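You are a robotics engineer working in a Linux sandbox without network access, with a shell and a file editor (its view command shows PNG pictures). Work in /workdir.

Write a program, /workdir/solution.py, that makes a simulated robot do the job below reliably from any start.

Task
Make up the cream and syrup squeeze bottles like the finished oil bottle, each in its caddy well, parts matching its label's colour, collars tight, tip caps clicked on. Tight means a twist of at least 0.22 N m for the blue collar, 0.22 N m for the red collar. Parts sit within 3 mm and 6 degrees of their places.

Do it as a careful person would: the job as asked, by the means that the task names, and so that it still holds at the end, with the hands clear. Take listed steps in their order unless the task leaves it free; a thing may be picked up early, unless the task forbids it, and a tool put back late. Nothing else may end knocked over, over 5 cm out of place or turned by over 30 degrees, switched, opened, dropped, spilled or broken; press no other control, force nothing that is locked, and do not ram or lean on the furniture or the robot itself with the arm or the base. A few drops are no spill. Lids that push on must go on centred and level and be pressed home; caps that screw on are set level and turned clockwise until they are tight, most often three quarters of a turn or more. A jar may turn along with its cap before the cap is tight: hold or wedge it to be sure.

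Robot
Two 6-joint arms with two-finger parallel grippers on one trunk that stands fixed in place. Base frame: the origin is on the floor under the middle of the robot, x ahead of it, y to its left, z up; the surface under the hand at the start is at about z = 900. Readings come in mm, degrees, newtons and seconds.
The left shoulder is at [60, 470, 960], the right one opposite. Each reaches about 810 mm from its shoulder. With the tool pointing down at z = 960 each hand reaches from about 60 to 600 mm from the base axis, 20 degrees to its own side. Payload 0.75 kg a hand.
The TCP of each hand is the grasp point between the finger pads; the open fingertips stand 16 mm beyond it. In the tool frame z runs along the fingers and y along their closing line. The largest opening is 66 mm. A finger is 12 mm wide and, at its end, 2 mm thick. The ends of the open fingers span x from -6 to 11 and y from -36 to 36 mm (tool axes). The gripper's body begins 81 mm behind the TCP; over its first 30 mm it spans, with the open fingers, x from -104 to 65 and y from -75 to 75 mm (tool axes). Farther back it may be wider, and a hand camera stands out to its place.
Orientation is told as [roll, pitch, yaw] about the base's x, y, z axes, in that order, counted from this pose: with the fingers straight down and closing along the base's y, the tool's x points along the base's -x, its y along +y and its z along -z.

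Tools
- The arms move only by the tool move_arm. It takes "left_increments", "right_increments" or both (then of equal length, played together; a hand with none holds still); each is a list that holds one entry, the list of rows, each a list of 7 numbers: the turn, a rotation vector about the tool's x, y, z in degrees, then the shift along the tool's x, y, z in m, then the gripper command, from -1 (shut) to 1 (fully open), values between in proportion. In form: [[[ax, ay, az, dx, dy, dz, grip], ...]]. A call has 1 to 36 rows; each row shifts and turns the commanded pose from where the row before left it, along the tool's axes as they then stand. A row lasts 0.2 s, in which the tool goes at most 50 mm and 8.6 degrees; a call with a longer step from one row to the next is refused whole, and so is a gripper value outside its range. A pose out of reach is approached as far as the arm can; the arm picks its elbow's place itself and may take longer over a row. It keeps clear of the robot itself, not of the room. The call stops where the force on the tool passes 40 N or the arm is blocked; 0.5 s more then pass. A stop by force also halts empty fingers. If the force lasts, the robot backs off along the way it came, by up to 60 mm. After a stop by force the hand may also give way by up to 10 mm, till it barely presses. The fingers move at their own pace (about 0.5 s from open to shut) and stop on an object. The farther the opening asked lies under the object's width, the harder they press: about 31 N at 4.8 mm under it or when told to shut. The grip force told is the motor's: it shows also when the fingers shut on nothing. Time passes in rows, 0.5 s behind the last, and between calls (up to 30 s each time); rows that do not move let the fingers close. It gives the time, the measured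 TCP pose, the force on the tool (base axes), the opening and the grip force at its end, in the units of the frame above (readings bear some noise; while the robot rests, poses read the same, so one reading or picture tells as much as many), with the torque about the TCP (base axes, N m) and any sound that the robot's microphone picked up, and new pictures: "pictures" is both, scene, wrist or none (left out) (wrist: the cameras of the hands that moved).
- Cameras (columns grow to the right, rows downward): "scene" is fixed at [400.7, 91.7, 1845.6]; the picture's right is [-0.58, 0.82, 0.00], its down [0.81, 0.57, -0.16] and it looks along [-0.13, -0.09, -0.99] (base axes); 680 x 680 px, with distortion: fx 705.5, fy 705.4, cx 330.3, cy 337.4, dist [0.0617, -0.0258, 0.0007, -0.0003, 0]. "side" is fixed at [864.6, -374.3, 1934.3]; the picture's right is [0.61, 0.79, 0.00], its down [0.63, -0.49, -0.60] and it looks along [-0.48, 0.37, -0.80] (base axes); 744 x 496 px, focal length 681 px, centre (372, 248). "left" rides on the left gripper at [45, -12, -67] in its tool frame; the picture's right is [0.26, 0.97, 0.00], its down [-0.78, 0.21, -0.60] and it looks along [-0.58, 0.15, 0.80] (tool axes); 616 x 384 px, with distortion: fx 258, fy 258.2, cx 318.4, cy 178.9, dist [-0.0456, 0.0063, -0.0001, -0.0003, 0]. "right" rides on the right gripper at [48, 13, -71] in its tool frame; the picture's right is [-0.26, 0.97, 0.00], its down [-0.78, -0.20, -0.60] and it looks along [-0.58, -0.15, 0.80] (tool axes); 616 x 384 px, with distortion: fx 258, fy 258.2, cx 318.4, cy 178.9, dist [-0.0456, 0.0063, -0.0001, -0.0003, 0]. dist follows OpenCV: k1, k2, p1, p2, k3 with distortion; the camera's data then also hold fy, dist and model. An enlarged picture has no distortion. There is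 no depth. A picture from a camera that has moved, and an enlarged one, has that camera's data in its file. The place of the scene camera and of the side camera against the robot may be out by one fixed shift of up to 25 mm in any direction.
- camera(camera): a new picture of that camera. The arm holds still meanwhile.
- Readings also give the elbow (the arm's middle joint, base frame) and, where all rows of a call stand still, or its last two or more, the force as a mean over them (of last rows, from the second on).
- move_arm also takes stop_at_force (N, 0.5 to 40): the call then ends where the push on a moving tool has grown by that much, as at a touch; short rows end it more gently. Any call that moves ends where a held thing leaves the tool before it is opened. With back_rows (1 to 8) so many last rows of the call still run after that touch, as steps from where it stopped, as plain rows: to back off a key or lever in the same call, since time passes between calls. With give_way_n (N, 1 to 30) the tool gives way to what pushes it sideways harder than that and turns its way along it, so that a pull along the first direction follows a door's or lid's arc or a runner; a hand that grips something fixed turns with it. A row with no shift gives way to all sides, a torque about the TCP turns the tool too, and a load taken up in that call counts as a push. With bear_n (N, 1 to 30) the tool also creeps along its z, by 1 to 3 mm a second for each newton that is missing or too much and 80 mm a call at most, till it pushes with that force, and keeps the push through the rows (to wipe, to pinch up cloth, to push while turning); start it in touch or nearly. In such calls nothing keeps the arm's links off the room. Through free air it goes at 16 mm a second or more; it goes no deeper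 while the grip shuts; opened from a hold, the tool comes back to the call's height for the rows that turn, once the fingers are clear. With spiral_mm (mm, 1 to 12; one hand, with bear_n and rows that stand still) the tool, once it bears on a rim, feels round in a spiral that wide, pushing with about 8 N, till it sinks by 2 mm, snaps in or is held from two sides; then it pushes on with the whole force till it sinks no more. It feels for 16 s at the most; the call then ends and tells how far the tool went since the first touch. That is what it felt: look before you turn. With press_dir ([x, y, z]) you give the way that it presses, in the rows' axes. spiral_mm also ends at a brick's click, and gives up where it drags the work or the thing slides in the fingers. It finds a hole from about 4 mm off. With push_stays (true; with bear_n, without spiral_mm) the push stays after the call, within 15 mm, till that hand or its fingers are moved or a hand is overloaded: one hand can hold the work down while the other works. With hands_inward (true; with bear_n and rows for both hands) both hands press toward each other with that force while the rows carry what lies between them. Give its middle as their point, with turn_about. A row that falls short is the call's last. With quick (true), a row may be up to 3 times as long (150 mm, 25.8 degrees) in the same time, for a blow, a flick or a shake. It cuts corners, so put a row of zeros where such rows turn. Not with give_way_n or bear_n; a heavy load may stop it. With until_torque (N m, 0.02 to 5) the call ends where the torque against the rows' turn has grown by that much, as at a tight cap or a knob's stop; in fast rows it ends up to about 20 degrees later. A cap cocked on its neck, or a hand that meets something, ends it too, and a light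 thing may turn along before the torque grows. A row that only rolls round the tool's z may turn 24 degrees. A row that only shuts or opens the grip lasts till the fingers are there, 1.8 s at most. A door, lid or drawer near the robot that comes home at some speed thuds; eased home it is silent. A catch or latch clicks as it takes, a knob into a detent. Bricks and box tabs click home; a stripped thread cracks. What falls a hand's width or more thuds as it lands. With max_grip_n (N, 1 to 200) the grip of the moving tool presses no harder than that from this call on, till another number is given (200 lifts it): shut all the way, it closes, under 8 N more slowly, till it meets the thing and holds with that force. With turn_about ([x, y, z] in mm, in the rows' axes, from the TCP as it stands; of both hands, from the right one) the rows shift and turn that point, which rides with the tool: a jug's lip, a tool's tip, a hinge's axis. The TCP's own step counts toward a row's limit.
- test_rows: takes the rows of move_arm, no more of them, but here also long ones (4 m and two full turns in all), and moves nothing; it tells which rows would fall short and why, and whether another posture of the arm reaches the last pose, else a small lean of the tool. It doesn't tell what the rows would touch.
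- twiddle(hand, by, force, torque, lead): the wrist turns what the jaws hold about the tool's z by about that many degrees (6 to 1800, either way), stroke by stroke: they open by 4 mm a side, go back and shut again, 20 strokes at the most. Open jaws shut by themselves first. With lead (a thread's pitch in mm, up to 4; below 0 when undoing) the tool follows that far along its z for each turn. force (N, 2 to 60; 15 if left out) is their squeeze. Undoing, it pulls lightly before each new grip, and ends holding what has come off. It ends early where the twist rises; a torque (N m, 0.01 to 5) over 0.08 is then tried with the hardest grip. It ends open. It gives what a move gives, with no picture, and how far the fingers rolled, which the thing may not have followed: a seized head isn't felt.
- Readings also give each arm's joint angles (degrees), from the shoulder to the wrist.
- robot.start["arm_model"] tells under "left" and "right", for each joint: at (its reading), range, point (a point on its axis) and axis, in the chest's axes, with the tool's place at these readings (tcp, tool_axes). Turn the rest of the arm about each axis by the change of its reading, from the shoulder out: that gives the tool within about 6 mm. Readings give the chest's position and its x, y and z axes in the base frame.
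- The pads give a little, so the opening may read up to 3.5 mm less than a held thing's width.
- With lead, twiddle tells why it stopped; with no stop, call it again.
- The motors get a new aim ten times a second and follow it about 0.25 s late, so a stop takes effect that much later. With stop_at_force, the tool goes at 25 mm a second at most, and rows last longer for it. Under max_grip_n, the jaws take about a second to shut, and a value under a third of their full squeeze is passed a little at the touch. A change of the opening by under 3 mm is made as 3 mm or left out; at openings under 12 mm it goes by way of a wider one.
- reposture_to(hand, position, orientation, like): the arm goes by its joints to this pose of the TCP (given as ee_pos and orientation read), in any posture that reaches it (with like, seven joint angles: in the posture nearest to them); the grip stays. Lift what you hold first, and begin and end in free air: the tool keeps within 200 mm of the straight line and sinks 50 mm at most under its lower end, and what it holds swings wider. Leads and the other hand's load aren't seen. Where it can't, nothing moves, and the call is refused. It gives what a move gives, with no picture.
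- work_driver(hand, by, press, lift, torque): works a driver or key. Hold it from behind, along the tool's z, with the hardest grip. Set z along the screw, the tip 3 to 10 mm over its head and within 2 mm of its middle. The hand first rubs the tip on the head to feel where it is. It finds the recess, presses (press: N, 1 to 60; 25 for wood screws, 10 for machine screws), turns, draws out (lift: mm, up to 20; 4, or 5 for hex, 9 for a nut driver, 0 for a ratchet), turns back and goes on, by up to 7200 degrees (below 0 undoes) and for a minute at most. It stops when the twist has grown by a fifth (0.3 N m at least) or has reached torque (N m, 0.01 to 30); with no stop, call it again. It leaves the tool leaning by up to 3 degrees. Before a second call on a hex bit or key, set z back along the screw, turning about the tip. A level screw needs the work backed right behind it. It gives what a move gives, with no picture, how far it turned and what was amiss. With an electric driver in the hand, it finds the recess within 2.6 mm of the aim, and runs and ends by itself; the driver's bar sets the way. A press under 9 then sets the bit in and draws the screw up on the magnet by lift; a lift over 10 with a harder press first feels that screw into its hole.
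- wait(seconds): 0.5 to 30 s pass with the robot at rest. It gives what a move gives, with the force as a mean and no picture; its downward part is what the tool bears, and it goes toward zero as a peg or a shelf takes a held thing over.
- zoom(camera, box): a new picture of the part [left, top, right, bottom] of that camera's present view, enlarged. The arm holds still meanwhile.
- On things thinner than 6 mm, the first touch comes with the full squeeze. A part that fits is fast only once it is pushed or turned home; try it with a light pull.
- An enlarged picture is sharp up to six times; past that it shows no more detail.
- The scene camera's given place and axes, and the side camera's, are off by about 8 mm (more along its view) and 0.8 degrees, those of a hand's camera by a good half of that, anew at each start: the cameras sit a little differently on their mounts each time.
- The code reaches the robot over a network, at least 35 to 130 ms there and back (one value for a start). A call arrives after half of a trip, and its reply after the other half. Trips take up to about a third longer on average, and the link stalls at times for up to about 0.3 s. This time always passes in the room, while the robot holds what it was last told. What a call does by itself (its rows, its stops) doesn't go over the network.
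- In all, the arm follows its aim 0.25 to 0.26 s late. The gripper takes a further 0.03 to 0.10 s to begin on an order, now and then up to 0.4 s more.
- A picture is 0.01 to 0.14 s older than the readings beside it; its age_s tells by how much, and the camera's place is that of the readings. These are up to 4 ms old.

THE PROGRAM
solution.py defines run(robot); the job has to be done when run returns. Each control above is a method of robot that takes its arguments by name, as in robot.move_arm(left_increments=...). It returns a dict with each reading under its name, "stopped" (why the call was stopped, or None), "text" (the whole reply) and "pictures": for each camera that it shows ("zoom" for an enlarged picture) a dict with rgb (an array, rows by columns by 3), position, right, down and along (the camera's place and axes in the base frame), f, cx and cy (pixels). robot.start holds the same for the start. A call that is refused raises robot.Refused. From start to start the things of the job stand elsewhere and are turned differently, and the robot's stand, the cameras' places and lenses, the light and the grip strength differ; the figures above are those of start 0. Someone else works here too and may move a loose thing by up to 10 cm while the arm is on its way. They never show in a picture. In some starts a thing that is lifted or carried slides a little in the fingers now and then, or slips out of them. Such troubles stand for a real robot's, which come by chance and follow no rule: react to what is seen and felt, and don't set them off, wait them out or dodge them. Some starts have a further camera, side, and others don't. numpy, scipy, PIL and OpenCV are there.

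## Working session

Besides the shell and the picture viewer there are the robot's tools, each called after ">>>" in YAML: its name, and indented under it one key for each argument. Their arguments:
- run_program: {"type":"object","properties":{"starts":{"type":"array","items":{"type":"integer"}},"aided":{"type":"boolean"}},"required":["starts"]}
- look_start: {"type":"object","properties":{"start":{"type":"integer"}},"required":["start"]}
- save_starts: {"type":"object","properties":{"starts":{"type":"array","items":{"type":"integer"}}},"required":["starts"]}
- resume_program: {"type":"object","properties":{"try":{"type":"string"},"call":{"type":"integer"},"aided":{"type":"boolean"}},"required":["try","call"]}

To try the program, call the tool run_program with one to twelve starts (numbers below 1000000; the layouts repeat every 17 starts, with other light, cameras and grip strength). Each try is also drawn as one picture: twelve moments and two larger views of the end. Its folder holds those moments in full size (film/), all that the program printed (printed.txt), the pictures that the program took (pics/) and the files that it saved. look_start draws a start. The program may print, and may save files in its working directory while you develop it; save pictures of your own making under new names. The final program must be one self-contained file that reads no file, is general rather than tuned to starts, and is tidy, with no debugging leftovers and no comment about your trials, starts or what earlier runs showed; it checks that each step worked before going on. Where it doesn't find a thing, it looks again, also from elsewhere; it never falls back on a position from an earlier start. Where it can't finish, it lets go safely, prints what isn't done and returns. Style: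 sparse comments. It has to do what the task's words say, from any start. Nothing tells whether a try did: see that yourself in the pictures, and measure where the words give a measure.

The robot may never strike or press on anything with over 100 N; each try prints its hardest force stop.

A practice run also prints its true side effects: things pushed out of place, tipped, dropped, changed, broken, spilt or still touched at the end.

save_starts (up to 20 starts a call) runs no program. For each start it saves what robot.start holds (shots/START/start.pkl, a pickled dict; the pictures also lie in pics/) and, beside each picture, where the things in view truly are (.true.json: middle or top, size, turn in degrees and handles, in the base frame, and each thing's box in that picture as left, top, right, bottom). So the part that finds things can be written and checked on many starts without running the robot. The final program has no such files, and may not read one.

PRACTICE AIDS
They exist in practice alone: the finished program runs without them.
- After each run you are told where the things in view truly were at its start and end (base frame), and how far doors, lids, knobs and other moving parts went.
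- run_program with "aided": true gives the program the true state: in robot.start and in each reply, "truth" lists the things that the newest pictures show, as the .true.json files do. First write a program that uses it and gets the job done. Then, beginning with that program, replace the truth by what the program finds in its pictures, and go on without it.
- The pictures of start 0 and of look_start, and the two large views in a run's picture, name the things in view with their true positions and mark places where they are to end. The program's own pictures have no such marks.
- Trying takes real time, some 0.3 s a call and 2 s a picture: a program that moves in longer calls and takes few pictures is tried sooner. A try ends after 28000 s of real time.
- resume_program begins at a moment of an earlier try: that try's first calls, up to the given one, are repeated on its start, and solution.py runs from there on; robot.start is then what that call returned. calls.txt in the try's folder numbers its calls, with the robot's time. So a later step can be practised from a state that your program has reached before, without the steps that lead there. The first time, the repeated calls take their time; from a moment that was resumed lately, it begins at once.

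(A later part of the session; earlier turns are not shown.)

>>> run_program:
  starts: [300,301,302,303,304,305,306,307,308,309,310,311]
  aided: true

```text
start 300: the program ran to its end; ended at 970 s after 563 calls; force stops 0; side effects: none; picture: runs/023_start300/film.png
truly, at the start (base frame, mm): stone caddy middle [511.0, -60.0, 918.0], turned 73.0 degrees; cream squeeze bottle middle [570.0, 107.0, 962.0], turned -17.0 degrees; blue nozzle middle [479.0, -288.0, 925.0], turned 80.0 degrees; syrup squeeze bottle middle [428.0, -210.0, 962.0], turned -90.0 degrees; red nozzle middle [371.0, -151.0, 925.0], turned 97.0 degrees; blue collar middle [385.0, 134.0, 908.0], turned 142.0 degrees; blue tip cap middle [392.0, -9.0, 909.0], turned -69.0 degrees; red collar middle [393.0, -319.0, 908.0], turned -149.0 degrees; red tip cap middle [541.0, -210.0, 909.0], turned 121.0 degrees; cinnamon stick middle [653.0, 487.0, 942.0], turned -148.0 degrees; finished oil bottle middle [515.0, 192.0, 985.0], turned -96.0 degrees; steel vanilla cup middle [665.0, 332.0, 953.0], turned -90.0 degrees; top baking cabinet drawer middle [527.0, -320.0, 779.0], slid to 0.0 (shut 0.0, open 475.0)
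truly, at the end (base frame, mm): stone caddy middle [511.0, -60.0, 918.0], turned 73.0 degrees; cream squeeze bottle middle [498.0, -106.0, 970.0], turned -17.0 degrees; blue nozzle middle [498.0, -106.0, 1048.0], turned 104.0 degrees; syrup squeeze bottle middle [526.0, -14.0, 970.0], turned 165.0 degrees; red nozzle middle [526.0, -14.0, 1048.0], turned 132.0 degrees; blue collar middle [498.0, -106.0, 1029.0], turned 106.0 degrees; blue tip cap middle [498.0, -106.0, 1069.0], turned -85.0 degrees; red collar middle [526.0, -14.0, 1029.0], turned -115.0 degrees; red tip cap middle [526.0, -14.0, 1069.0], turned 64.0 degrees; finished oil bottle middle [515.0, 192.0, 985.0], turned -96.0 degrees
truly, parts that move: top baking cabinet drawer slides from 0 (shut) to 475 (open) mm: 0 at the start, 0 to 0 on the way, 0 at the end; toaster oven door turns from 0 (shut) to 88 (open) degrees: -0 at the start, -0 to -0 on the way, -0 at the end; toaster oven temperature dial turns from 0 (shut) to 270 (open) degrees: 0 at the start, 0 to 0 on the way, 0 at the end; toaster oven timer dial turns from 0 (shut) to 270 (open) degrees: 0 at the start, 0 to 0 on the way, 0 at the end; dial turns from 0 (shut) to 355 (open) degrees: 0 at the start, 0 to 0 on the way, 0 at the end; second baking cabinet drawer slides from 0 (shut) to 475 (open) mm: 0 at the start, 0 to 0 on the way, 0 at the end; third baking cabinet drawer slides from 0 (shut) to 475 (open) mm: 0 at the start, 0 to 0 on the way, 0 at the end; right crockery cupboard door turns from 0 (shut) to 108 (open) degrees: 0 at the start, 0 to 0 on the way, 0 at the end
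Trouble: stopped in row 6 (right hand): the held thing left the tool; the commanded pose is now the measured one.
Both bottles are made up.
[563 970s] end real 1275s cpu 177s pics 133

start 301: the program ran to its end; ended at 957 s after 548 calls; force stops 0; side effects: none; picture: runs/023_start301/film.png
truly, at the start (base frame, mm): stone caddy middle [422.0, -1.0, 918.0], turned 172.0 degrees; cream squeeze bottle middle [517.0, 103.0, 962.0], turned -84.0 degrees; blue nozzle middle [337.0, 204.0, 925.0], turned 115.0 degrees; syrup squeeze bottle middle [421.0, -217.0, 962.0], turned -176.0 degrees; red nozzle middle [295.0, -176.0, 925.0], turned -57.0 degrees; blue collar middle [361.0, 136.0, 908.0], turned -66.0 degrees; blue tip cap middle [414.0, 97.0, 909.0], turned 113.0 degrees; red collar middle [454.0, -140.0, 908.0], turned 141.0 degrees; red tip cap middle [317.0, -262.0, 909.0], turned 8.0 degrees; finished oil bottle middle [465.0, 242.0, 985.0], turned -96.0 degrees; top baking cabinet drawer middle [477.0, -270.0, 779.0], slid to 0.0 (shut 0.0, open 475.0); mug middle [660.0, 40.0, 947.0], turned 110.0 degrees
truly, at the end (base frame, mm): stone caddy middle [422.0, -1.0, 918.0], turned 172.0 degrees; cream squeeze bottle middle [469.0, -8.0, 970.0], turned -97.0 degrees; blue nozzle middle [469.0, -8.0, 1048.0], turned 84.0 degrees; syrup squeeze bottle middle [374.0, 7.0, 970.0], turned -98.0 degrees; red nozzle middle [374.0, 7.0, 1048.0], turned -45.0 degrees; blue collar middle [469.0, -8.0, 1029.0], turned -102.0 degrees; blue tip cap middle [469.0, -8.0, 1069.0], turned 86.0 degrees; red collar middle [374.0, 7.0, 1029.0], turned 155.0 degrees; red tip cap middle [374.0, 7.0, 1069.0], turned 50.0 degrees; finished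 oil bottle middle [465.0, 242.0, 985.0], turned -96.0 degrees
truly, parts that move: top baking cabinet drawer slides from 0 (shut) to 475 (open) mm: 0 at the start, 0 to 0 on the way, 0 at the end; toaster oven door turns from 0 (shut) to 88 (open) degrees: -0 at the start, -0 to -0 on the way, -0 at the end; toaster oven temperature dial turns from 0 (shut) to 270 (open) degrees: 0 at the start, 0 to 0 on the way, 0 at the end; toaster oven timer dial turns from 0 (shut) to 270 (open) degrees: 0 at the start, 0 to 0 on the way, 0 at the end; dial turns from 0 (shut) to 355 (open) degrees: 0 at the start, 0 to 0 on the way, 0 at the end; second baking cabinet drawer slides from 0 (shut) to 475 (open) mm: 0 at the start, 0 to 0 on the way, 0 at the end
Both bottles are made up.
[548 957s] end real 1259s cpu 161s pics 124

start 302: the program ran to its end; ended at 833 s after 506 calls; force stops 0; side effects: none; picture: runs/023_start302/film.png
truly, at the start (base frame, mm): stone caddy middle [370.0, 168.0, 918.0], turned -9.0 degrees; cream squeeze bottle middle [413.0, 315.0, 962.0], turned 48.0 degrees; blue nozzle middle [462.0, 8.0, 925.0], turned -83.0 degrees; syrup squeeze bottle middle [306.0, -184.0, 962.0], turned 5.0 degrees; red nozzle middle [404.0, -149.0, 925.0], turned -20.0 degrees; blue collar middle [359.0, -4.0, 908.0], turned 85.0 degrees; blue tip cap middle [526.0, 229.0, 909.0], turned -45.0 degrees; red collar middle [362.0, 67.0, 908.0], turned -106.0 degrees; red tip cap middle [316.0, -115.0, 909.0], turned -20.0 degrees; finished oil bottle middle [465.0, 392.0, 985.0], turned -96.0 degrees; top baking cabinet drawer middle [477.0, -120.0, 779.0], slid to 0.0 (shut 0.0, open 475.0); mug middle [660.0, 190.0, 947.0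], turned 110.0 degrees
truly, at the end (base frame, mm): stone caddy middle [370.0, 168.0, 918.0], turned -9.0 degrees; cream squeeze bottle middle [323.0, 175.0, 970.0], turned -9.0 degrees; blue nozzle middle [323.0, 175.0, 1048.0], turned -67.0 degrees; syrup squeeze bottle middle [418.0, 160.0, 970.0], turned 82.0 degrees; red nozzle middle [418.0, 159.0, 1048.0], turned 8.0 degrees; blue collar middle [323.0, 175.0, 1029.0], turned 85.0 degrees; blue tip cap middle [323.0, 175.0, 1069.0], turned -58.0 degrees; red collar middle [418.0, 160.0, 1029.0], turned -162.0 degrees; red tip cap middle [418.0, 159.0, 1069.0], turned 29.0 degrees; finished oil bottle middle [465.0, 392.0, 985.0], turned -96.0 degrees; steel vanilla cup middle [615.0, 532.0, 953.0], turned -90.0 degrees
truly, parts that move: top baking cabinet drawer slides from 0 (shut) to 475 (open) mm: 0 at the start, 0 to 0 on the way, 0 at the end; toaster oven temperature dial turns from 0 (shut) to 270 (open) degrees: 0 at the start, 0 to 0 on the way, 0 at the end; toaster oven timer dial turns from 0 (shut) to 270 (open) degrees: 0 at the start, 0 to 0 on the way, 0 at the end; toaster oven door turns from 0 (shut) to 88 (open) degrees: -0 at the start, -0 to -0 on the way, -0 at the end; dial turns from 0 (shut) to 355 (open) degrees: 0 at the start, 0 to 0 on the way, 0 at the end
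Trouble: the way to the red cap has changed.
Both bottles are made up.
[506 833s] end real 1163s cpu 156s pics 120

start 303: the program ran to its end; ended at 794 s after 488 calls; force stops 0; side effects: none; picture: runs/023_start303/film.png
truly, at the start (base frame, mm): stone caddy middle [401.0, -188.0, 918.0], turned -82.0 degrees; cream squeeze bottle middle [356.0, -22.0, 962.0], turned 107.0 degrees; blue nozzle middle [295.0, -90.0, 925.0], turned 63.0 degrees; syrup squeeze bottle middle [336.0, -465.0, 962.0], turned 80.0 degrees; red nozzle middle [420.0, 2.0, 925.0], turned 160.0 degrees; blue collar middle [394.0, 97.0, 908.0], turned -13.0 degrees; blue tip cap middle [292.0, 66.0, 909.0], turned 94.0 degrees; red collar middle [281.0, -198.0, 908.0], turned 67.0 degrees; red tip cap middle [358.0, -364.0, 909.0], turned 11.0 degrees; cinnamon stick middle [603.0, 387.0, 942.0], turned -148.0 degrees; steel vanilla cup middle [615.0, 232.0, 953.0], turned -90.0 degrees; tongs middle [686.0, -221.0, 915.0], turned 0.0 degrees; mug middle [660.0, -110.0, 947.0], turned 110.0 degrees; finished oil bottle middle [465.0, 92.0, 985.0], turned -96.0 degrees; butcher block board middle [774.0, 483.0, 919.0], turned -90.0 degrees
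truly, at the end (base frame, mm): stone caddy middle [401.0, -188.0, 918.0], turned -82.0 degrees; cream squeeze bottle middle [393.0, -141.0, 970.0], turned 99.0 degrees; blue nozzle middle [393.0, -141.0, 1048.0], turned 53.0 degrees; syrup squeeze bottle middle [408.0, -235.0, 970.0], turned 98.0 degrees; red nozzle middle [408.0, -236.0, 1048.0], turned 148.0 degrees; blue collar middle [393.0, -141.0, 1029.0], turned -40.0 degrees; blue tip cap middle [393.0, -141.0, 1069.0], turned 66.0 degrees; red collar middle [408.0, -235.0, 1029.0], turned 62.0 degrees; red tip cap middle [408.0, -236.0, 1070.0], turned 25.0 degrees; cinnamon stick middle [603.0, 387.0, 942.0], turned -148.0 degrees
truly, parts that move: top baking cabinet drawer slides from 0 (shut) to 475 (open) mm: 0 at the start, 0 to 0 on the way, 0 at the end; toaster oven door turns from 0 (shut) to 88 (open) degrees: -0 at the start, -0 to -0 on the way, -0 at the end; dial turns from 0 (shut) to 355 (open) degrees: 0 at the start, 0 to 0 on the way, 0 at the end; right crockery cupboard door turns from 0 (shut) to 108 (open) degrees: 0 at the start, 0 to 0 on the way, 0 at the end
Trouble: the red bottle has slid in the fingers.
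Trouble: the way to the red nozzle has changed.
Both bottles are made up.
[488 794s] end real 1148s cpu 149s pics 122

start 304: the program ran to its end; ended at 904 s after 533 calls; force stops 0; side effects: none; picture: runs/023_start304/film.png
truly, at the start (base frame, mm): stone caddy middle [430.0, -5.0, 918.0], turned -97.0 degrees; cream squeeze bottle middle [325.0, -80.0, 962.0], turned 125.0 degrees; blue nozzle middle [530.0, 201.0, 925.0], turned -120.0 degrees; syrup squeeze bottle middle [496.0, -219.0, 962.0], turned -178.0 degrees; red nozzle middle [303.0, -167.0, 925.0], turned 38.0 degrees; blue collar middle [404.0, 199.0, 908.0], turned -37.0 degrees; blue tip cap middle [283.0, 143.0, 909.0], turned -82.0 degrees; red collar middle [326.0, -242.0, 908.0], turned -16.0 degrees; red tip cap middle [513.0, 66.0, 909.0], turned -35.0 degrees; finished oil bottle middle [465.0, 292.0, 985.0], turned -96.0 degrees; top baking cabinet drawer middle [477.0, -220.0, 779.0], slid to 0.0 (shut 0.0, open 475.0)
truly, at the end (base frame, mm): stone caddy middle [430.0, -5.0, 918.0], turned -97.0 degrees; cream squeeze bottle middle [436.0, 43.0, 970.0], turned 84.0 degrees; blue nozzle middle [436.0, 43.0, 1048.0], turned 152.0 degrees; syrup squeeze bottle middle [424.0, -52.0, 970.0], turned 174.0 degrees; red nozzle middle [425.0, -52.0, 1048.0], turned 25.0 degrees; blue collar middle [436.0, 43.0, 1029.0], turned -82.0 degrees; blue tip cap middle [436.0, 43.0, 1069.0], turned -54.0 degrees; red collar middle [424.0, -52.0, 1029.0], turned 7.0 degrees; red tip cap middle [425.0, -52.0, 1069.0], turned -97.0 degrees; finished oil bottle middle [465.0, 292.0, 985.0], turned -96.0 degrees; steel vanilla cup middle [615.0, 432.0, 953.0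], turned -90.0 degrees
truly, parts that move: top baking cabinet drawer slides from 0 (shut) to 475 (open) mm: 0 at the start, 0 to 0 on the way, 0 at the end; toaster oven temperature dial turns from 0 (shut) to 270 (open) degrees: 0 at the start, 0 to 0 on the way, 0 at the end; toaster oven door turns from 0 (shut) to 88 (open) degrees: -0 at the start, -0 to -0 on the way, -0 at the end; toaster oven timer dial turns from 0 (shut) to 270 (open) degrees: 0 at the start, 0 to 0 on the way, 0 at the end; second baking cabinet drawer slides from 0 (shut) to 475 (open) mm: 0 at the start, 0 to 0 on the way, 0 at the end; dial turns from 0 (shut) to 355 (open) degrees: 0 at the start, 0 to 0 on the way, 0 at the end
Both bottles are made up.
[533 904s] end real 1226s cpu 166s pics 122

start 305: the program ran to its end; ended at 899 s after 537 calls; force stops 0; side effects: none; picture: runs/023_start305/film.png
truly, at the start (base frame, mm): stone caddy middle [449.0, 52.0, 918.0], turned -72.0 degrees; cream squeeze bottle middle [305.0, -17.0, 962.0], turned 110.0 degrees; blue nozzle middle [342.0, 77.0, 925.0], turned -91.0 degrees; syrup squeeze bottle middle [340.0, -190.0, 962.0], turned -92.0 degrees; red nozzle middle [386.0, -90.0, 925.0], turned -8.0 degrees; blue collar middle [321.0, 323.0, 908.0], turned 109.0 degrees; blue tip cap middle [295.0, 45.0, 909.0], turned 6.0 degrees; red collar middle [352.0, 209.0, 908.0], turned -101.0 degrees; red tip cap middle [481.0, -146.0, 909.0], turned 50.0 degrees; finished oil bottle middle [465.0, 292.0, 985.0], turned -96.0 degrees; top baking cabinet drawer middle [477.0, -220.0, 779.0], slid to 0.0 (shut 0.0, open 475.0); mug middle [660.0, 90.0, 947.0], turned 110.0 degrees
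truly, at the end (base frame, mm): stone caddy middle [449.0, 52.0, 918.0], turned -72.0 degrees; cream squeeze bottle middle [435.0, 98.0, 970.0], turned 109.0 degrees; blue nozzle middle [435.0, 99.0, 1048.0], turned -76.0 degrees; syrup squeeze bottle middle [464.0, 7.0, 970.0], turned -161.0 degrees; red nozzle middle [464.0, 7.0, 1048.0], turned -18.0 degrees; blue collar middle [435.0, 98.0, 1029.0], turned 108.0 degrees; blue tip cap middle [435.0, 99.0, 1070.0], turned 23.0 degrees; red collar middle [464.0, 7.0, 1029.0], turned -141.0 degrees; red tip cap middle [464.0, 7.0, 1069.0], turned 83.0 degrees; finished oil bottle middle [465.0, 292.0, 985.0], turned -96.0 degrees; steel vanilla cup middle [615.0, 432.0, 953.0], turned -90.0 degrees
truly, parts that move: top baking cabinet drawer slides from 0 (shut) to 475 (open) mm: 0 at the start, 0 to 0 on the way, 0 at the end; toaster oven temperature dial turns from 0 (shut) to 270 (open) degrees: 0 at the start, 0 to 0 on the way, 0 at the end; toaster oven door turns from 0 (shut) to 88 (open) degrees: -0 at the start, -0 to -0 on the way, -0 at the end; toaster oven timer dial turns from 0 (shut) to 270 (open) degrees: 0 at the start, 0 to 0 on the way, 0 at the end; second baking cabinet drawer slides from 0 (shut) to 475 (open) mm: 0 at the start, 0 to 0 on the way, 0 at the end; dial turns from 0 (shut) to 355 (open) degrees: 0 at the start, 0 to 0 on the way, 0 at the end
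Trouble: the blue nozzle does not show where it should.
Both bottles are made up.
[537 899s] end real 1206s cpu 150s pics 124

start 306: the program ran to its end; ended at 815 s after 507 calls; force stops 0; side effects: none; picture: runs/023_start306/film.png
truly, at the start (base frame, mm): stone caddy middle [427.0, 89.0, 918.0], turned -88.0 degrees; cream squeeze bottle middle [511.0, 235.0, 962.0], turned -95.0 degrees; blue nozzle middle [326.0, 41.0, 925.0], turned -17.0 degrees; syrup squeeze bottle middle [525.0, 105.0, 962.0], turned 109.0 degrees; red nozzle middle [312.0, -114.0, 925.0], turned 118.0 degrees; blue collar middle [383.0, 305.0, 908.0], turned -10.0 degrees; blue tip cap middle [427.0, -110.0, 909.0], turned 159.0 degrees; red collar middle [330.0, -53.0, 908.0], turned -76.0 degrees; red tip cap middle [319.0, 187.0, 909.0], turned -82.0 degrees; finished oil bottle middle [465.0, 342.0, 985.0], turned -96.0 degrees; top baking cabinet drawer middle [477.0, -170.0, 779.0], slid to 0.0 (shut 0.0, open 475.0); mug middle [660.0, 140.0, 947.0], turned 110.0 degrees
truly, at the end (base frame, mm): stone caddy middle [427.0, 89.0, 918.0], turned -88.0 degrees; cream squeeze bottle middle [425.0, 137.0, 970.0], turned -87.0 degrees; blue nozzle middle [426.0, 137.0, 1048.0], turned 4.0 degrees; syrup squeeze bottle middle [429.0, 40.0, 970.0], turned 93.0 degrees; red nozzle middle [429.0, 40.0, 1048.0], turned 145.0 degrees; blue collar middle [425.0, 137.0, 1029.0], turned -60.0 degrees; blue tip cap middle [426.0, 137.0, 1069.0], turned 149.0 degrees; red collar middle [429.0, 40.0, 1029.0], turned -75.0 degrees; red tip cap middle [429.0, 40.0, 1069.0], turned -60.0 degrees; finished oil bottle middle [465.0, 342.0, 985.0], turned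 -96.0 degrees
truly, parts that move: top baking cabinet drawer slides from 0 (shut) to 475 (open) mm: 0 at the start, 0 to 0 on the way, 0 at the end; toaster oven temperature dial turns from 0 (shut) to 270 (open) degrees: 0 at the start, 0 to 0 on the way, 0 at the end; toaster oven timer dial turns from 0 (shut) to 270 (open) degrees: 0 at the start, 0 to 0 on the way, 0 at the end; toaster oven door turns from 0 (shut) to 88 (open) degrees: -0 at the start, -0 to -0 on the way, -0 at the end; dial turns from 0 (shut) to 355 (open) degrees: 0 at the start, 0 to 0 on the way, 0 at the end; second baking cabinet drawer slides from 0 (shut) to 475 (open) mm: 0 at the start, 0 to 0 on the way, 0 at the end
Both bottles are made up.
[507 815s] end real 1123s cpu 136s pics 118

start 307: the program ran to its end; ended at 2440 s after 964 calls; force stops 0; side effects: cream squeezer on the floor; picture: runs/023_start307/film.png
truly, at the start (base frame, mm): stone caddy middle [486.0, 63.0, 918.0], turned -88.0 degrees; cream squeeze bottle middle [334.0, 375.0, 962.0], turned -115.0 degrees; blue nozzle middle [392.0, 139.0, 925.0], turned -38.0 degrees; syrup squeeze bottle middle [421.0, -116.0, 962.0], turned -10.0 degrees; red nozzle middle [510.0, -150.0, 925.0], turned -40.0 degrees; blue collar middle [345.0, 23.0, 908.0], turned 171.0 degrees; blue tip cap middle [378.0, 95.0, 909.0], turned 178.0 degrees; red collar middle [297.0, -67.0, 908.0], turned -130.0 degrees; red tip cap middle [421.0, -184.0, 909.0], turned 105.0 degrees; finished oil bottle middle [465.0, 342.0, 985.0], turned -96.0 degrees; top baking cabinet drawer middle [477.0, -170.0, 779.0], slid to 0.0 (shut 0.0, open 475.0); mug middle [660.0, 140.0, 947.0], turned 110.0 degrees
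truly, at the end (base frame, mm): stone caddy middle [486.0, 63.0, 918.0], turned -88.0 degrees; cream squeeze bottle middle [174.0, 264.0, 23.0], turned -144.0 degrees; blue nozzle middle [392.0, 139.0, 925.0], turned -38.0 degrees; syrup squeeze bottle middle [387.0, -54.0, 962.0], turned -39.0 degrees; red nozzle middle [510.0, -150.0, 925.0], turned -40.0 degrees; blue collar middle [345.0, 23.0, 908.0], turned 171.0 degrees; blue tip cap middle [378.0, 95.0, 909.0], turned 178.0 degrees; red collar middle [297.0, -67.0, 908.0], turned -130.0 degrees; red tip cap middle [421.0, -184.0, 909.0], turned 105.0 degrees; finished oil bottle middle [465.0, 342.0, 985.0], turned -96.0 degrees; steel vanilla cup middle [615.0, 482.0, 953.0], turned -90.0 degrees
truly, parts that move: top baking cabinet drawer slides from 0 (shut) to 475 (open) mm: 0 at the start, 0 to 0 on the way, 0 at the end; toaster oven temperature dial turns from 0 (shut) to 270 (open) degrees: 0 at the start, 0 to 0 on the way, 0 at the end; toaster oven timer dial turns from 0 (shut) to 270 (open) degrees: 0 at the start, 0 to 0 on the way, 0 at the end; toaster oven door turns from 0 (shut) to 88 (open) degrees: -0 at the start, -0 to -0 on the way, -0 at the end; second baking cabinet drawer slides from 0 (shut) to 475 (open) mm: 0 at the start, 0 to 0 on the way, 0 at the end; dial turns from 0 (shut) to 355 (open) degrees: 0 at the start, 0 to 0 on the way, 0 at the end
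Trouble: the red bottle does not go into its seat.
Trouble: the red bottle does not go into its seat.
Trouble: the red bottle does not go into its seat.
Trouble: the red bottle does not go into its seat.
Trouble: the red bottle does not go into its seat.
Trouble: stopped in row 7 (left hand): the held thing left the tool; the commanded pose is now the measured one.
Trouble: the blue bottle is not to be seen.
Trouble: the blue bottle is not to be seen.
Trouble: the blue bottle is not to be seen.
Trouble: the blue bottle is not to be seen.
Trouble: the red bottle does not go into its seat.
Trouble: the red bottle does not go into its seat.
Trouble: the red bottle does not go into its seat.
Trouble: the red bottle does not go into its seat.
Trouble: the red bottle has slid in the fingers.
Trouble: the blue bottle is not to be seen.
Trouble: the blue bottle is not to be seen.
Trouble: the blue bottle is not to be seen.
Trouble: the blue bottle is not to be seen.
Trouble: the blue bottle is not to be seen.
Not done: blue collar, red collar, blue nozzle, red nozzle, blue bottle, red bottle, blue cap, red cap.
[964 2440s] end real 2429s cpu 506s pics 349

start 308: the program ran to its end; ended at 881 s after 555 calls; force stops 0; side effects: none; picture: runs/023_start308/film.png
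truly, at the start (base frame, mm): stone caddy middle [444.0, 110.0, 918.0], turned 86.0 degrees; cream squeeze bottle middle [380.0, 271.0, 962.0], turned 156.0 degrees; blue nozzle middle [337.0, 80.0, 925.0], turned 102.0 degrees; syrup squeeze bottle middle [421.0, -68.0, 962.0], turned 78.0 degrees; red nozzle middle [394.0, -204.0, 925.0], turned -160.0 degrees; blue collar middle [375.0, 362.0, 908.0], turned -46.0 degrees; blue tip cap middle [367.0, -3.0, 909.0], turned -158.0 degrees; red collar middle [289.0, 285.0, 908.0], turned 0.0 degrees; red tip cap middle [510.0, -65.0, 909.0], turned -163.0 degrees; finished oil bottle middle [465.0, 392.0, 985.0], turned -96.0 degrees; top baking cabinet drawer middle [477.0, -120.0, 779.0], slid to 0.0 (shut 0.0, open 475.0); mug middle [660.0, 190.0, 947.0], turned 110.0 degrees
truly, at the end (base frame, mm): stone caddy middle [444.0, 110.0, 918.0], turned 86.0 degrees; cream squeeze bottle middle [441.0, 62.0, 970.0], turned 177.0 degrees; blue nozzle middle [441.0, 62.0, 1048.0], turned 122.0 degrees; syrup squeeze bottle middle [448.0, 158.0, 970.0], turned 87.0 degrees; red nozzle middle [448.0, 159.0, 1048.0], turned -90.0 degrees; blue collar middle [441.0, 62.0, 1029.0], turned -73.0 degrees; blue tip cap middle [441.0, 62.0, 1069.0], turned 174.0 degrees; red collar middle [448.0, 158.0, 1029.0], turned -12.0 degrees; red tip cap middle [448.0, 159.0, 1069.0], turned -164.0 degrees; finished oil bottle middle [465.0, 392.0, 985.0], turned -96.0 degrees
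truly, parts that move: top baking cabinet drawer slides from 0 (shut) to 475 (open) mm: 0 at the start, 0 to 0 on the way, 0 at the end; toaster oven temperature dial turns from 0 (shut) to 270 (open) degrees: 0 at the start, 0 to 0 on the way, 0 at the end; toaster oven timer dial turns from 0 (shut) to 270 (open) degrees: 0 at the start, 0 to 0 on the way, 0 at the end; toaster oven door turns from 0 (shut) to 88 (open) degrees: -0 at the start, -0 to -0 on the way, -0 at the end; dial turns from 0 (shut) to 355 (open) degrees: 0 at the start, 0 to 0 on the way, 0 at the end; second baking cabinet drawer slides from 0 (shut) to 475 (open) mm: 0 at the start, 0 to 0 on the way, 0 at the end; right crockery cupboard door turns from 0 (shut) to 108 (open) degrees: 0 at the start, 0 to 0 on the way, 0 at the end
Trouble: the way to the red nozzle has changed.
Both bottles are made up.
[555 881s] end real 1210s cpu 152s pics 127

start 309: the program ran to its end; ended at 879 s after 534 calls; force stops 0; side effects: none; picture: runs/023_start309/film.png
truly, at the start (base frame, mm): stone caddy middle [508.0, -30.0, 918.0], turned -79.0 degrees; cream squeeze bottle middle [349.0, 113.0, 962.0], turned 77.0 degrees; blue nozzle middle [351.0, 10.0, 925.0], turned -125.0 degrees; syrup squeeze bottle middle [385.0, -163.0, 962.0], turned 38.0 degrees; red nozzle middle [453.0, -235.0, 925.0], turned -83.0 degrees; blue collar middle [379.0, 199.0, 908.0], turned 52.0 degrees; blue tip cap middle [406.0, 50.0, 909.0], turned 78.0 degrees; red collar middle [395.0, -366.0, 908.0], turned -121.0 degrees; red tip cap middle [410.0, -66.0, 909.0], turned 117.0 degrees; finished oil bottle middle [515.0, 192.0, 985.0], turned -96.0 degrees; top baking cabinet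 drawer middle [527.0, -320.0, 779.0], slid to 0.0 (shut 0.0, open 475.0)
truly, at the end (base frame, mm): stone caddy middle [510.0, -29.0, 918.0], turned -80.0 degrees; cream squeeze bottle middle [502.0, 18.0, 970.0], turned 11.0 degrees; blue nozzle middle [502.0, 18.0, 1048.0], turned -148.0 degrees; syrup squeeze bottle middle [518.0, -77.0, 970.0], turned 11.0 degrees; red nozzle middle [518.0, -77.0, 1048.0], turned -76.0 degrees; blue collar middle [502.0, 18.0, 1029.0], turned 10.0 degrees; blue tip cap middle [502.0, 19.0, 1070.0], turned 60.0 degrees; red collar middle [518.0, -77.0, 1029.0], turned -136.0 degrees; red tip cap middle [518.0, -77.0, 1069.0], turned 133.0 degrees; finished oil bottle middle [515.0, 192.0, 985.0], turned -96.0 degrees
truly, parts that move: top baking cabinet drawer slides from 0 (shut) to 475 (open) mm: 0 at the start, 0 to 0 on the way, 0 at the end; toaster oven door turns from 0 (shut) to 88 (open) degrees: -0 at the start, -0 to -0 on the way, -0 at the end; dial turns from 0 (shut) to 355 (open) degrees: 0 at the start, 0 to 0 on the way, 0 at the end; second baking cabinet drawer slides from 0 (shut) to 475 (open) mm: 0 at the start, 0 to 0 on the way, 0 at the end
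Trouble: the way to the red nozzle has changed.
Both bottles are made up.
[534 878s] end real 1190s cpu 150s pics 123

start 310: the program ran to its end; ended at 889 s after 542 calls; force stops 0; side effects: none; picture: runs/023_start310/film.png
truly, at the start (base frame, mm): stone caddy middle [465.0, 70.0, 918.0], turned 104.0 degrees; cream squeeze bottle middle [429.0, 327.0, 962.0], turned 106.0 degrees; blue nozzle middle [371.0, 228.0, 925.0], turned 81.0 degrees; syrup squeeze bottle middle [364.0, -109.0, 962.0], turned 158.0 degrees; red nozzle middle [501.0, -152.0, 925.0], turned 57.0 degrees; blue collar middle [339.0, 21.0, 908.0], turned -105.0 degrees; blue tip cap middle [342.0, 274.0, 909.0], turned -61.0 degrees; red collar middle [492.0, -78.0, 908.0], turned 41.0 degrees; red tip cap middle [434.0, -102.0, 909.0], turned -160.0 degrees; finished oil bottle middle [515.0, 292.0, 985.0], turned -96.0 degrees
truly, at the end (base frame, mm): stone caddy middle [464.0, 70.0, 918.0], turned 103.0 degrees; cream squeeze bottle middle [475.0, 23.0, 970.0], turned 15.0 degrees; blue nozzle middle [475.0, 23.0, 1048.0], turned 100.0 degrees; syrup squeeze bottle middle [453.0, 117.0, 970.0], turned 104.0 degrees; red nozzle middle [453.0, 117.0, 1048.0], turned 92.0 degrees; blue collar middle [475.0, 23.0, 1029.0], turned -83.0 degrees; blue tip cap middle [475.0, 23.0, 1069.0], turned -50.0 degrees; red collar middle [453.0, 117.0, 1029.0], turned 36.0 degrees; red tip cap middle [453.0, 117.0, 1069.0], turned -169.0 degrees; finished oil bottle middle [515.0, 292.0, 985.0], turned -96.0 degrees
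truly, parts that move: top baking cabinet drawer slides from 0 (shut) to 475 (open) mm: 0 at the start, 0 to 0 on the way, 0 at the end; toaster oven temperature dial turns from 0 (shut) to 270 (open) degrees: 0 at the start, 0 to 0 on the way, 0 at the end; toaster oven door turns from 0 (shut) to 88 (open) degrees: -0 at the start, -0 to -0 on the way, -0 at the end; dial turns from 0 (shut) to 355 (open) degrees: 0 at the start, 0 to 0 on the way, 0 at the end; right crockery cupboard door turns from 0 (shut) to 108 (open) degrees: 0 at the start, 0 to 0 on the way, 0 at the end
Both bottles are made up.
[542 889s] end real 1260s cpu 158s pics 123

start 311: the program ran to its end; ended at 819 s after 523 calls; force stops 0; side effects: none; picture: runs/023_start311/film.png
truly, at the start (base frame, mm): stone caddy middle [531.0, 139.0, 918.0], turned 168.0 degrees; cream squeeze bottle middle [546.0, 297.0, 962.0], turned -105.0 degrees; blue nozzle middle [407.0, 22.0, 925.0], turned -21.0 degrees; syrup squeeze bottle middle [455.0, -108.0, 962.0], turned -72.0 degrees; red nozzle middle [391.0, 296.0, 925.0], turned 176.0 degrees; blue collar middle [485.0, 382.0, 908.0], turned 25.0 degrees; blue tip cap middle [378.0, 81.0, 909.0], turned 166.0 degrees; red collar middle [568.0, -12.0, 908.0], turned 63.0 degrees; red tip cap middle [430.0, 230.0, 909.0], turned 68.0 degrees; finished oil bottle middle [565.0, 392.0, 985.0], turned -96.0 degrees
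truly, at the end (base frame, mm): stone caddy middle [531.0, 139.0, 918.0], turned 168.0 degrees; cream squeeze bottle middle [577.0, 129.0, 970.0], turned -101.0 degrees; blue nozzle middle [577.0, 129.0, 1048.0], turned 4.0 degrees; syrup squeeze bottle middle [484.0, 149.0, 970.0], turned -11.0 degrees; red nozzle middle [484.0, 150.0, 1048.0], turned -173.0 degrees; blue collar middle [577.0, 129.0, 1029.0], turned 31.0 degrees; blue tip cap middle [577.0, 129.0, 1070.0], turned -152.0 degrees; red collar middle [484.0, 149.0, 1029.0], turned 46.0 degrees; red tip cap middle [484.0, 150.0, 1069.0], turned 52.0 degrees; finished oil bottle middle [565.0, 392.0, 985.0], turned -96.0 degrees
truly, parts that move: dial turns from 0 (shut) to 355 (open) degrees: 0 at the start, 0 to 0 on the way, 0 at the end; top baking cabinet drawer slides from 0 (shut) to 475 (open) mm: 0 at the start, 0 to 0 on the way, 0 at the end; toaster oven door turns from 0 (shut) to 88 (open) degrees: -0 at the start, -0 to -0 on the way, -0 at the end; second baking cabinet drawer slides from 0 (shut) to 475 (open) mm: 0 at the start, 0 to 0 on the way, 0 at the end; right crockery cupboard door turns from 0 (shut) to 108 (open) degrees: 0 at the start, 0 to 0 on the way, 0 at the end; third baking cabinet drawer slides from 0 (shut) to 475 (open) mm: 0 at the start, 0 to 0 on the way, 0 at the end
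Trouble: the way to the red cap has changed.
Both bottles are made up.
[523 819s] end real 1176s cpu 157s pics 128
```

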